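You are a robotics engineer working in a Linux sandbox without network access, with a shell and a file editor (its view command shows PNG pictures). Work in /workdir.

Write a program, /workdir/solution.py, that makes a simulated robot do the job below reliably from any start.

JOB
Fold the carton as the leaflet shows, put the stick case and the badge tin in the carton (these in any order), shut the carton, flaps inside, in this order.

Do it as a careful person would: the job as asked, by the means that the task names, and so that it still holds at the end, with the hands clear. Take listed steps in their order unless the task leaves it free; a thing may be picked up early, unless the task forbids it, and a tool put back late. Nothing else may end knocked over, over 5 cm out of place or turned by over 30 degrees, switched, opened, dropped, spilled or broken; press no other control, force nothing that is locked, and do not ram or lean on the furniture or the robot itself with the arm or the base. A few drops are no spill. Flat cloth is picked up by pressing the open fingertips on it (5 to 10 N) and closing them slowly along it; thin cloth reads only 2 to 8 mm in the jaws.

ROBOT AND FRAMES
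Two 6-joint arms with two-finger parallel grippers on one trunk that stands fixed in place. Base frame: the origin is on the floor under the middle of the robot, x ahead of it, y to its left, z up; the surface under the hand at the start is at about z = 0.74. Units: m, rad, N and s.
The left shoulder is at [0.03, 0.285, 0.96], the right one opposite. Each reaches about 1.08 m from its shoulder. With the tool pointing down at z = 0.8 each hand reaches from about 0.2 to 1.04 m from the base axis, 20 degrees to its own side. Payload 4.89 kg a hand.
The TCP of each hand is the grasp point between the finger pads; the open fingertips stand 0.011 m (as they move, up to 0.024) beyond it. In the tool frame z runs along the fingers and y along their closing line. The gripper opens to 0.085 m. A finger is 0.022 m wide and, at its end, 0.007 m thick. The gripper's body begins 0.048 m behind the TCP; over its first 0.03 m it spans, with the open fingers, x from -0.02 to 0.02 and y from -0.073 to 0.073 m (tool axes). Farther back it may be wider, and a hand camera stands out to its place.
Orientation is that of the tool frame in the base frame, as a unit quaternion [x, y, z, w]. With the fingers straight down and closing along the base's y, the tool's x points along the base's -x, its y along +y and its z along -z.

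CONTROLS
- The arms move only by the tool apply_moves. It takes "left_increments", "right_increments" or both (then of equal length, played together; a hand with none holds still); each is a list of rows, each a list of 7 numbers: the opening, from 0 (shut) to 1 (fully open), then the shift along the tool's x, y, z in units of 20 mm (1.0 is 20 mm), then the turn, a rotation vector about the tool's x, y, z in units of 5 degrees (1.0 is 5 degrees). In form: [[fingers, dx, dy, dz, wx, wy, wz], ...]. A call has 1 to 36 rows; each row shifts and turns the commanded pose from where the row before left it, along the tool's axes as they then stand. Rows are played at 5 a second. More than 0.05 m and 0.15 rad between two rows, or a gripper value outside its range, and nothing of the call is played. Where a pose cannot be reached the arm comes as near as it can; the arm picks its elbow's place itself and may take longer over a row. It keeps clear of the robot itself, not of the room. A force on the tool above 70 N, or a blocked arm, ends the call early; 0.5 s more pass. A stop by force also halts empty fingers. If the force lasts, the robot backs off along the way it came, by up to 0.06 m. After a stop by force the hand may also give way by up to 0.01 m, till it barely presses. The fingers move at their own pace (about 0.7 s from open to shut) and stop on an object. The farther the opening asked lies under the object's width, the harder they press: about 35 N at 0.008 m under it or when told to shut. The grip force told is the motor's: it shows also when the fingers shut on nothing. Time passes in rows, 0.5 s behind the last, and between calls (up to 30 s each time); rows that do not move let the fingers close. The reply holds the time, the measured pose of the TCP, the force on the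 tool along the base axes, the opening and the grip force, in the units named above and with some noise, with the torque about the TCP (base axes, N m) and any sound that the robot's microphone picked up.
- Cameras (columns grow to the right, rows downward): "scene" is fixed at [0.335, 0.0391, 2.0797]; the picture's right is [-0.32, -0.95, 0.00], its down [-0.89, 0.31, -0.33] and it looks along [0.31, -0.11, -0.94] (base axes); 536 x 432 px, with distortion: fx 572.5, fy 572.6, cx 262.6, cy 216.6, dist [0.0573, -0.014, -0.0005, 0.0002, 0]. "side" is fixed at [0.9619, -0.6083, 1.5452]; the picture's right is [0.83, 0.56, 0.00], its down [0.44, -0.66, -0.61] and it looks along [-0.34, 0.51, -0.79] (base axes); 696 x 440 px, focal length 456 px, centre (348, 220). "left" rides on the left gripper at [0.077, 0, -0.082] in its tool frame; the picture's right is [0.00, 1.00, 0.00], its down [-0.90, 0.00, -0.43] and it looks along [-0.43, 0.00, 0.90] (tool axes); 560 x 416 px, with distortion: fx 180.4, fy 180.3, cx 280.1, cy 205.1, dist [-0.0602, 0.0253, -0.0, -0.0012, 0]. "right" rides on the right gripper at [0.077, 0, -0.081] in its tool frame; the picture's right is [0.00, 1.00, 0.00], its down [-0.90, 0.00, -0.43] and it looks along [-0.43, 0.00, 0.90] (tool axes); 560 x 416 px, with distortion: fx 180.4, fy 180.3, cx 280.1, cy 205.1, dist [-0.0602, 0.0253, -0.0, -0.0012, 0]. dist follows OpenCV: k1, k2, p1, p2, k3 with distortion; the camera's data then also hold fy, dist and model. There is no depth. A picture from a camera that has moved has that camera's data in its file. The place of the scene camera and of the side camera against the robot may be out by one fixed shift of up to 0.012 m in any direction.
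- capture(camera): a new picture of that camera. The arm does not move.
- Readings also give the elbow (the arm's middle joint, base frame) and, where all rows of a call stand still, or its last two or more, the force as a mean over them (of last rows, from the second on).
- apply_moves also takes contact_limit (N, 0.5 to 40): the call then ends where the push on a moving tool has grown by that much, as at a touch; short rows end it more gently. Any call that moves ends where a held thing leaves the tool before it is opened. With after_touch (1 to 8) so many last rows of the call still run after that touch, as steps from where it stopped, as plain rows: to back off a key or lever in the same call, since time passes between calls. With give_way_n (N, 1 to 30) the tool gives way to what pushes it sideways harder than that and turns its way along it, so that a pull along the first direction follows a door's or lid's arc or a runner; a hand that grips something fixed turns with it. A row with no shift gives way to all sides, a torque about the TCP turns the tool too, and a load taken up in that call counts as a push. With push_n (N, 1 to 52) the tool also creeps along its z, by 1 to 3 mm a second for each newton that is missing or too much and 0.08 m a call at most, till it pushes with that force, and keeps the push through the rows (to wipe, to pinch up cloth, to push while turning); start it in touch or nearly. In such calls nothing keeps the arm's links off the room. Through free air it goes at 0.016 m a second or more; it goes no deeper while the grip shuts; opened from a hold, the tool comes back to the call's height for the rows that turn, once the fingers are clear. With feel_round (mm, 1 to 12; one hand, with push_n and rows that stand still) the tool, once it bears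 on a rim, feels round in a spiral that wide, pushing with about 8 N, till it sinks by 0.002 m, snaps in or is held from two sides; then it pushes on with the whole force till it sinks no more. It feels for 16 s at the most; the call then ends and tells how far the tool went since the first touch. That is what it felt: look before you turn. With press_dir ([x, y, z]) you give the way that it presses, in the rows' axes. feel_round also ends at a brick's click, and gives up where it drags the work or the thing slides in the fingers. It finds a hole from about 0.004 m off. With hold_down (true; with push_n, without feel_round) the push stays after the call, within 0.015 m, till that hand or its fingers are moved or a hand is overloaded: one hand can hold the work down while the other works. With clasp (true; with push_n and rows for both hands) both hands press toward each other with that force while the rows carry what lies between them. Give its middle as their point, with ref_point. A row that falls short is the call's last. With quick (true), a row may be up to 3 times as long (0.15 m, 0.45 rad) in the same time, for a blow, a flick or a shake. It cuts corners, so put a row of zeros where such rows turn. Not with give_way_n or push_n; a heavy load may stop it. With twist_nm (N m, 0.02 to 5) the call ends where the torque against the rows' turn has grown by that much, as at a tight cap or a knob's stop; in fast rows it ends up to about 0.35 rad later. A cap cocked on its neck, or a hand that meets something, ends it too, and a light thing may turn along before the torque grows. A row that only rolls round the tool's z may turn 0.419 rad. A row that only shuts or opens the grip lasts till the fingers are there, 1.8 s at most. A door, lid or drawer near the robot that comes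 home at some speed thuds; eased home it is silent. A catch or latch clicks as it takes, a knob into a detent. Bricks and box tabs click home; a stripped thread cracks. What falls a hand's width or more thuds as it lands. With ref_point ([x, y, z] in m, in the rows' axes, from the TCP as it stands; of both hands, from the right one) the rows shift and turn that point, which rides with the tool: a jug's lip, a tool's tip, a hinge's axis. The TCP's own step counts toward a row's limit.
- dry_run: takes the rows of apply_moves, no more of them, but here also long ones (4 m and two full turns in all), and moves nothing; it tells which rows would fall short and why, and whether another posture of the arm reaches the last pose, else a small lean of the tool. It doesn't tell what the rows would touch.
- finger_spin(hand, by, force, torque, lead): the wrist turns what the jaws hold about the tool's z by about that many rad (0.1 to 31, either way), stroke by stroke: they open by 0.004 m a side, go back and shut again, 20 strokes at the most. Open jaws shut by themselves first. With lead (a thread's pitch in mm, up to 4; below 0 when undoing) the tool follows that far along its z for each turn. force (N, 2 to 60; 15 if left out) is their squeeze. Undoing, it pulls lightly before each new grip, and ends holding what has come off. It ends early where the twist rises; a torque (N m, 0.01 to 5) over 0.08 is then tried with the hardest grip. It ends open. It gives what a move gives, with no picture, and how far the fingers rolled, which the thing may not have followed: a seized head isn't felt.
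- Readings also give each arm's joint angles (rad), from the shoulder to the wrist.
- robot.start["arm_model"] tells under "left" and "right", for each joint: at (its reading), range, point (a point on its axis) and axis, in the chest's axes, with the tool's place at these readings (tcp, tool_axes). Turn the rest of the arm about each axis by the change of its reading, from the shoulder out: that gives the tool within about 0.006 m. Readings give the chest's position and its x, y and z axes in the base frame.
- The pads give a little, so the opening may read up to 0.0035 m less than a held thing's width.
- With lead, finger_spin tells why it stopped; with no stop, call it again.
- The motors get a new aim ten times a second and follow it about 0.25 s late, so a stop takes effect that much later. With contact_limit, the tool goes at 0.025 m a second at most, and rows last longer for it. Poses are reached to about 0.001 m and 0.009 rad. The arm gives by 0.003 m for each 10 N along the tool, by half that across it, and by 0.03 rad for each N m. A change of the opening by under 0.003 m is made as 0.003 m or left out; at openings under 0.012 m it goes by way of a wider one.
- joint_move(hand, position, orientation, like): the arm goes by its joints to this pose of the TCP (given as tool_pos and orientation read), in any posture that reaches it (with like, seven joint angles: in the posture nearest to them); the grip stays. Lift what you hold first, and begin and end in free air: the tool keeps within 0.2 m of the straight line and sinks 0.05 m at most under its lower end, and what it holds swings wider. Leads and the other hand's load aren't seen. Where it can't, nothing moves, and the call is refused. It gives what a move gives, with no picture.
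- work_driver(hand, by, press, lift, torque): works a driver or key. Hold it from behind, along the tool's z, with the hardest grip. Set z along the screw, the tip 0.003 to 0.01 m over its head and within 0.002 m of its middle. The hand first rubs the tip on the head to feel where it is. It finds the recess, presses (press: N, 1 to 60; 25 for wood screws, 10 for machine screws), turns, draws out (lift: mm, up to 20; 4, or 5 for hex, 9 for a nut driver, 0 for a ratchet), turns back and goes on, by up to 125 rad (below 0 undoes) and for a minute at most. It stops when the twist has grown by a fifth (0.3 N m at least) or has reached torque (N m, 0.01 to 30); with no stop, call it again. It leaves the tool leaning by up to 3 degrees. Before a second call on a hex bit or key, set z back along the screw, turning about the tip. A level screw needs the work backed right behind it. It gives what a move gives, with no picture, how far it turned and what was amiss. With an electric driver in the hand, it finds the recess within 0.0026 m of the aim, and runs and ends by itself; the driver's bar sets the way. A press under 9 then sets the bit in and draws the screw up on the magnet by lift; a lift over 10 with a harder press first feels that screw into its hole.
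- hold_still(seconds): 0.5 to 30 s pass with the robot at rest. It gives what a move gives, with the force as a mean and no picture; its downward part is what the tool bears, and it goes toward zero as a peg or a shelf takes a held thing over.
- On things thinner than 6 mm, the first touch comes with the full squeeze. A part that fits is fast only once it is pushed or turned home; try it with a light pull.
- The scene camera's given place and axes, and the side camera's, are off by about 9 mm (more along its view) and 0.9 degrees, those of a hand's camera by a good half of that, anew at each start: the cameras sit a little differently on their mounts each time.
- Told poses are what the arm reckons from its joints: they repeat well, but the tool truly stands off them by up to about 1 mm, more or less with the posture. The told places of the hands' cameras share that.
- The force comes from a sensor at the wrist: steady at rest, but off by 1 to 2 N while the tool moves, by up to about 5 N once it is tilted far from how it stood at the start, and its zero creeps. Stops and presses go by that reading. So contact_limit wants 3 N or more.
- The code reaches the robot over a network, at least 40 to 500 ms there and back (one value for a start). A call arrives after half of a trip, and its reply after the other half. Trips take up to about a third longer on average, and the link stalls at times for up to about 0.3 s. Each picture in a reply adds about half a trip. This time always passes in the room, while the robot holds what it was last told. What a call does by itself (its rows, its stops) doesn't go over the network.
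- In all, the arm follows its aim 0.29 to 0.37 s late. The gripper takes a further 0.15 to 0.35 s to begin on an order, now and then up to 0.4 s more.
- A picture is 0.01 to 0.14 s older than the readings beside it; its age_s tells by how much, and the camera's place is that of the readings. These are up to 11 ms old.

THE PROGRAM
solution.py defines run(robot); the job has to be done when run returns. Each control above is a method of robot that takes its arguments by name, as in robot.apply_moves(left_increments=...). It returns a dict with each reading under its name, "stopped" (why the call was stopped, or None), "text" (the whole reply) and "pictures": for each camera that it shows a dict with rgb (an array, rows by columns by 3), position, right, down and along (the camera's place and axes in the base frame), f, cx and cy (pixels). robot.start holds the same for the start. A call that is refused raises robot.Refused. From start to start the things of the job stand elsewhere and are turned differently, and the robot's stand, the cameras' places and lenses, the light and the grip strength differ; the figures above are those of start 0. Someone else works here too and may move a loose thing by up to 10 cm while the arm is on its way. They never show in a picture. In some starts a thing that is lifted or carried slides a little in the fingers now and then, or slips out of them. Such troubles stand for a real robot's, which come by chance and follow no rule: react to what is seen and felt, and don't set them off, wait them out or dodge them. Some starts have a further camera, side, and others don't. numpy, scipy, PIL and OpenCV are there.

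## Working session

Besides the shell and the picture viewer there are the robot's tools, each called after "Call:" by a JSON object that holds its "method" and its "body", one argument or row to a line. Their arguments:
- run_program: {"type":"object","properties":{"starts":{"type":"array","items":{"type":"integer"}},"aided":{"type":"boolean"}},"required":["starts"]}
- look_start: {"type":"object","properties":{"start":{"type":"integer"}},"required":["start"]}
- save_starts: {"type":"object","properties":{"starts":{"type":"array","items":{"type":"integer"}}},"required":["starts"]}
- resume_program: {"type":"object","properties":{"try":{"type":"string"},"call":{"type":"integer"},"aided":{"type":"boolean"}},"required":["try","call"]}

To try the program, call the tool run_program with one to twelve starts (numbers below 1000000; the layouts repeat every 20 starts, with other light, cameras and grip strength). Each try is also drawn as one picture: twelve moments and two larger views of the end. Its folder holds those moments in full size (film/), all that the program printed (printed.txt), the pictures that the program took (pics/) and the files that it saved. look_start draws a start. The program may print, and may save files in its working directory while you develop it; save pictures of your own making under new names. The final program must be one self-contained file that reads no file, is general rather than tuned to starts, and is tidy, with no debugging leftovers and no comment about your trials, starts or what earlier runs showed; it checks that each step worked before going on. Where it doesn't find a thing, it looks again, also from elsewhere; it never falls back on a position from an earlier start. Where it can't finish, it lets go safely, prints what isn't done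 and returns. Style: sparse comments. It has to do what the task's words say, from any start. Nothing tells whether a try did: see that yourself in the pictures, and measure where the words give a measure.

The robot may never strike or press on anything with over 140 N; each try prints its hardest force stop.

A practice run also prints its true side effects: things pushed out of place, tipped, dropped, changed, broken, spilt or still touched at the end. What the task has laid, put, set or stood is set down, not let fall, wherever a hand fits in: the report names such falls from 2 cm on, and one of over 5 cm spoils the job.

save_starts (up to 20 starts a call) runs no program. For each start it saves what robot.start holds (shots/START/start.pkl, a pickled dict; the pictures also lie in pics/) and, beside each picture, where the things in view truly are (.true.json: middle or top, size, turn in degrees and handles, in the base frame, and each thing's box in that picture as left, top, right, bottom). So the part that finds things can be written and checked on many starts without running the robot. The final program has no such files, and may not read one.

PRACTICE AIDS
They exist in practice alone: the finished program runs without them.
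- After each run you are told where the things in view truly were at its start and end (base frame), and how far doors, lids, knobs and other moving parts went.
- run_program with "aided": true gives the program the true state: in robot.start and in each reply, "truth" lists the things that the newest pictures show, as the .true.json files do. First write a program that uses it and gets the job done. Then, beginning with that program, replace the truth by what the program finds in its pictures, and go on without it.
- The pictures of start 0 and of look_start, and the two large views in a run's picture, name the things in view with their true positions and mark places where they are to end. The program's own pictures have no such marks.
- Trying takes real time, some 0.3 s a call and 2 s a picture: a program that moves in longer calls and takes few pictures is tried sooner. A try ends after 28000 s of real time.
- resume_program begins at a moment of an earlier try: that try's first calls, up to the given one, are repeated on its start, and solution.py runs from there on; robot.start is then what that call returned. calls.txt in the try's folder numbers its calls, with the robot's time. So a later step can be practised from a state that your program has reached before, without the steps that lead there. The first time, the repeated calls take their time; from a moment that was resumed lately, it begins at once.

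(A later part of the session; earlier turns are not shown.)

```bash
cd /workdir; python3 - <<'E'
import glob,cv2,numpy as np
sets={'201':[295,302,305],'202':[326,339],'205':[340,343],'206':[35,44,47],'207':[299,312],'510':[354,361,364],'514':[281,288,292],'519':[351,358,361]}
rows=[]
for k,ns in sets.items():
    d=glob.glob('runs/07[34]_start'+k)[0]; r=[]
    for n in ns:
        im=cv2.resize(cv2.imread(glob.glob(d+'/pics/%03d_*.png'%n)[0])[20:340,70:490],(231,176)); cv2.putText(im,'%s #%d'%(k,n),(4,16),0,0.5,(255,255,255),1); r.append(im)
    rows.append(np.hstack(r+[r[0]*0]*(3-len(r))))
cv2.imwrite('pics/relooks.png',np.vstack([np.hstack(rows[i:i+2]) for i in range(0,8,2)]))
E
sed -n 280,297p runs/073_start202/calls.txt | tr '\n' ';'; echo; sed -n 255,275p runs/073_start207/calls.txt | tr '\n' ';'
```

```text
280 684.6 s capture;281 686.2 s apply_moves;282 689.5 s apply_moves;283 692.3 s apply_moves;284 695.6 s apply_moves;285 699.0 s apply_moves;286 702.9 s apply_moves;287 704.2 s hold_still;288 704.4 s capture;289 704.9 s capture;290 709.4 s apply_moves;291 710.6 s hold_still;292 710.9 s capture;293 712.5 s apply_moves;294 715.7 s apply_moves;295 718.5 s apply_moves;296 723.3 s apply_moves;297 726.4 s apply_moves;
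255 625.4 s apply_moves;256 628.6 s apply_moves;257 631.4 s apply_moves;258 636.8 s apply_moves;259 640.4 s apply_moves;260 643.3 s apply_moves;261 644.7 s hold_still;262 645.0 s capture;263 645.6 s capture;264 648.9 s apply_moves;265 650.3 s hold_still;266 650.6 s capture;267 652.2 s apply_moves;268 655.5 s apply_moves;269 658.3 s apply_moves;270 662.1 s apply_moves;271 664.5 s apply_moves;272 668.1 s apply_moves;273 671.9 s apply_moves;274 673.3 s hold_still;275 673.6 s capture;
```

View /workdir/pics/relooks.png

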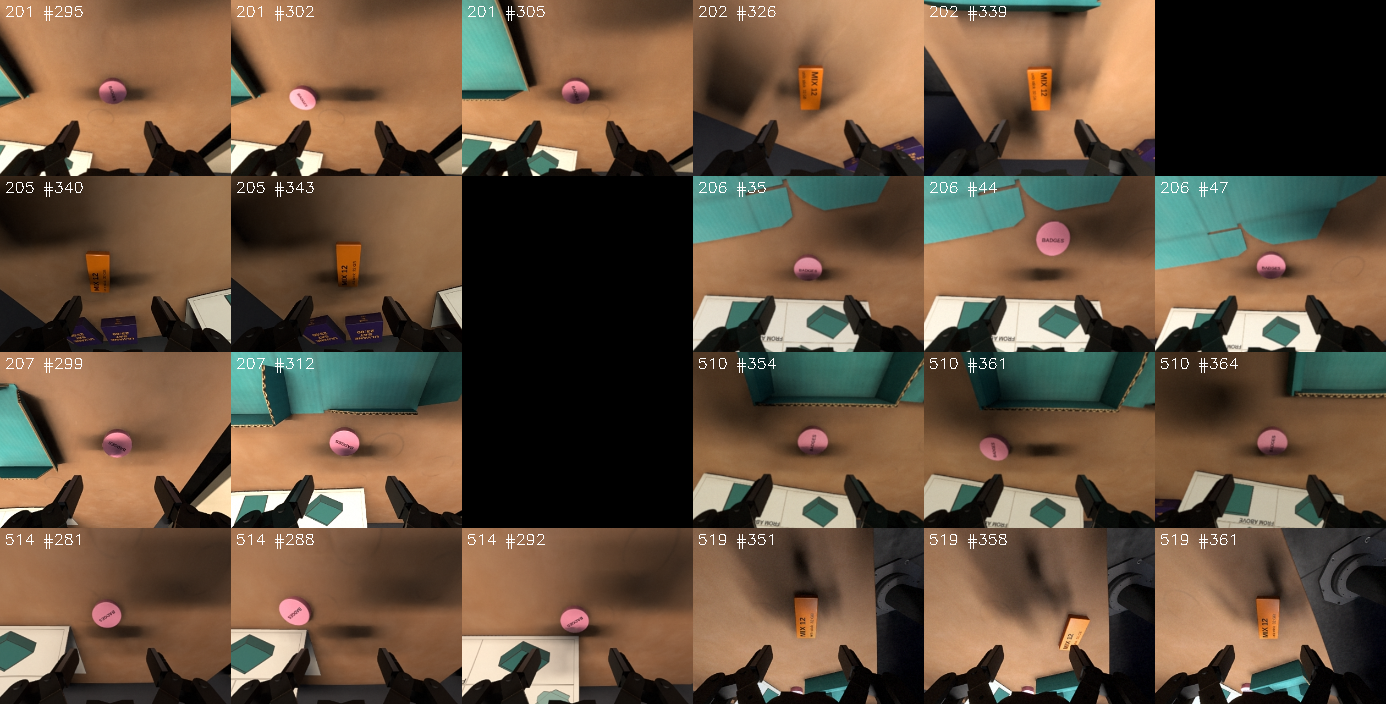

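```bash
cd /workdir; cmp solution.py runs/073_start200/solution.py && cmp solution.py runs/074_start519/solution.py && echo "identical to the tested file"; grep -n "^import\|^from\|#\|print(" solution.py | cut -c1-150
```

```text
identical to the tested file
1:import itertools
2:import re
3:from collections import namedtuple
5:import cv2
6:import numpy as np
7:from scipy.optimize import least_squares
8:from scipy.spatial.transform import Rotation
138:            self.to(R=aim((-1, 0)))  # the wrist cannot turn the other way round
221:            # A stop also comes when fingers that only pressed on the card leave it.
739:        # The finger slides toward the crease, which lifts the tabs clear of the floor.
867:    # Looking
948:    # Carrying
999:        place = self.frame.local(item.at + (*camera * 8, 0))  # what stands high seems farther from the camera
1046:    # Making room
1110:        # Seeing the blank with the wrists turned three ways tells how the cameras sit.
1126:    # Folding
1157:            if tries in (2, 4):  # an item may have been moved into the way
1235:        # The flap is only half creased: its spring against the front wall keeps the lid shut.
1247:        # What lies beyond the lid is fetched while the lid is flat, so that it need not be carried high.
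1256:    # Filling and shutting
1305:        print("Stopped: %s. Not done: %s." % (trouble, "; ".join(name for name, _ in steps)))
```

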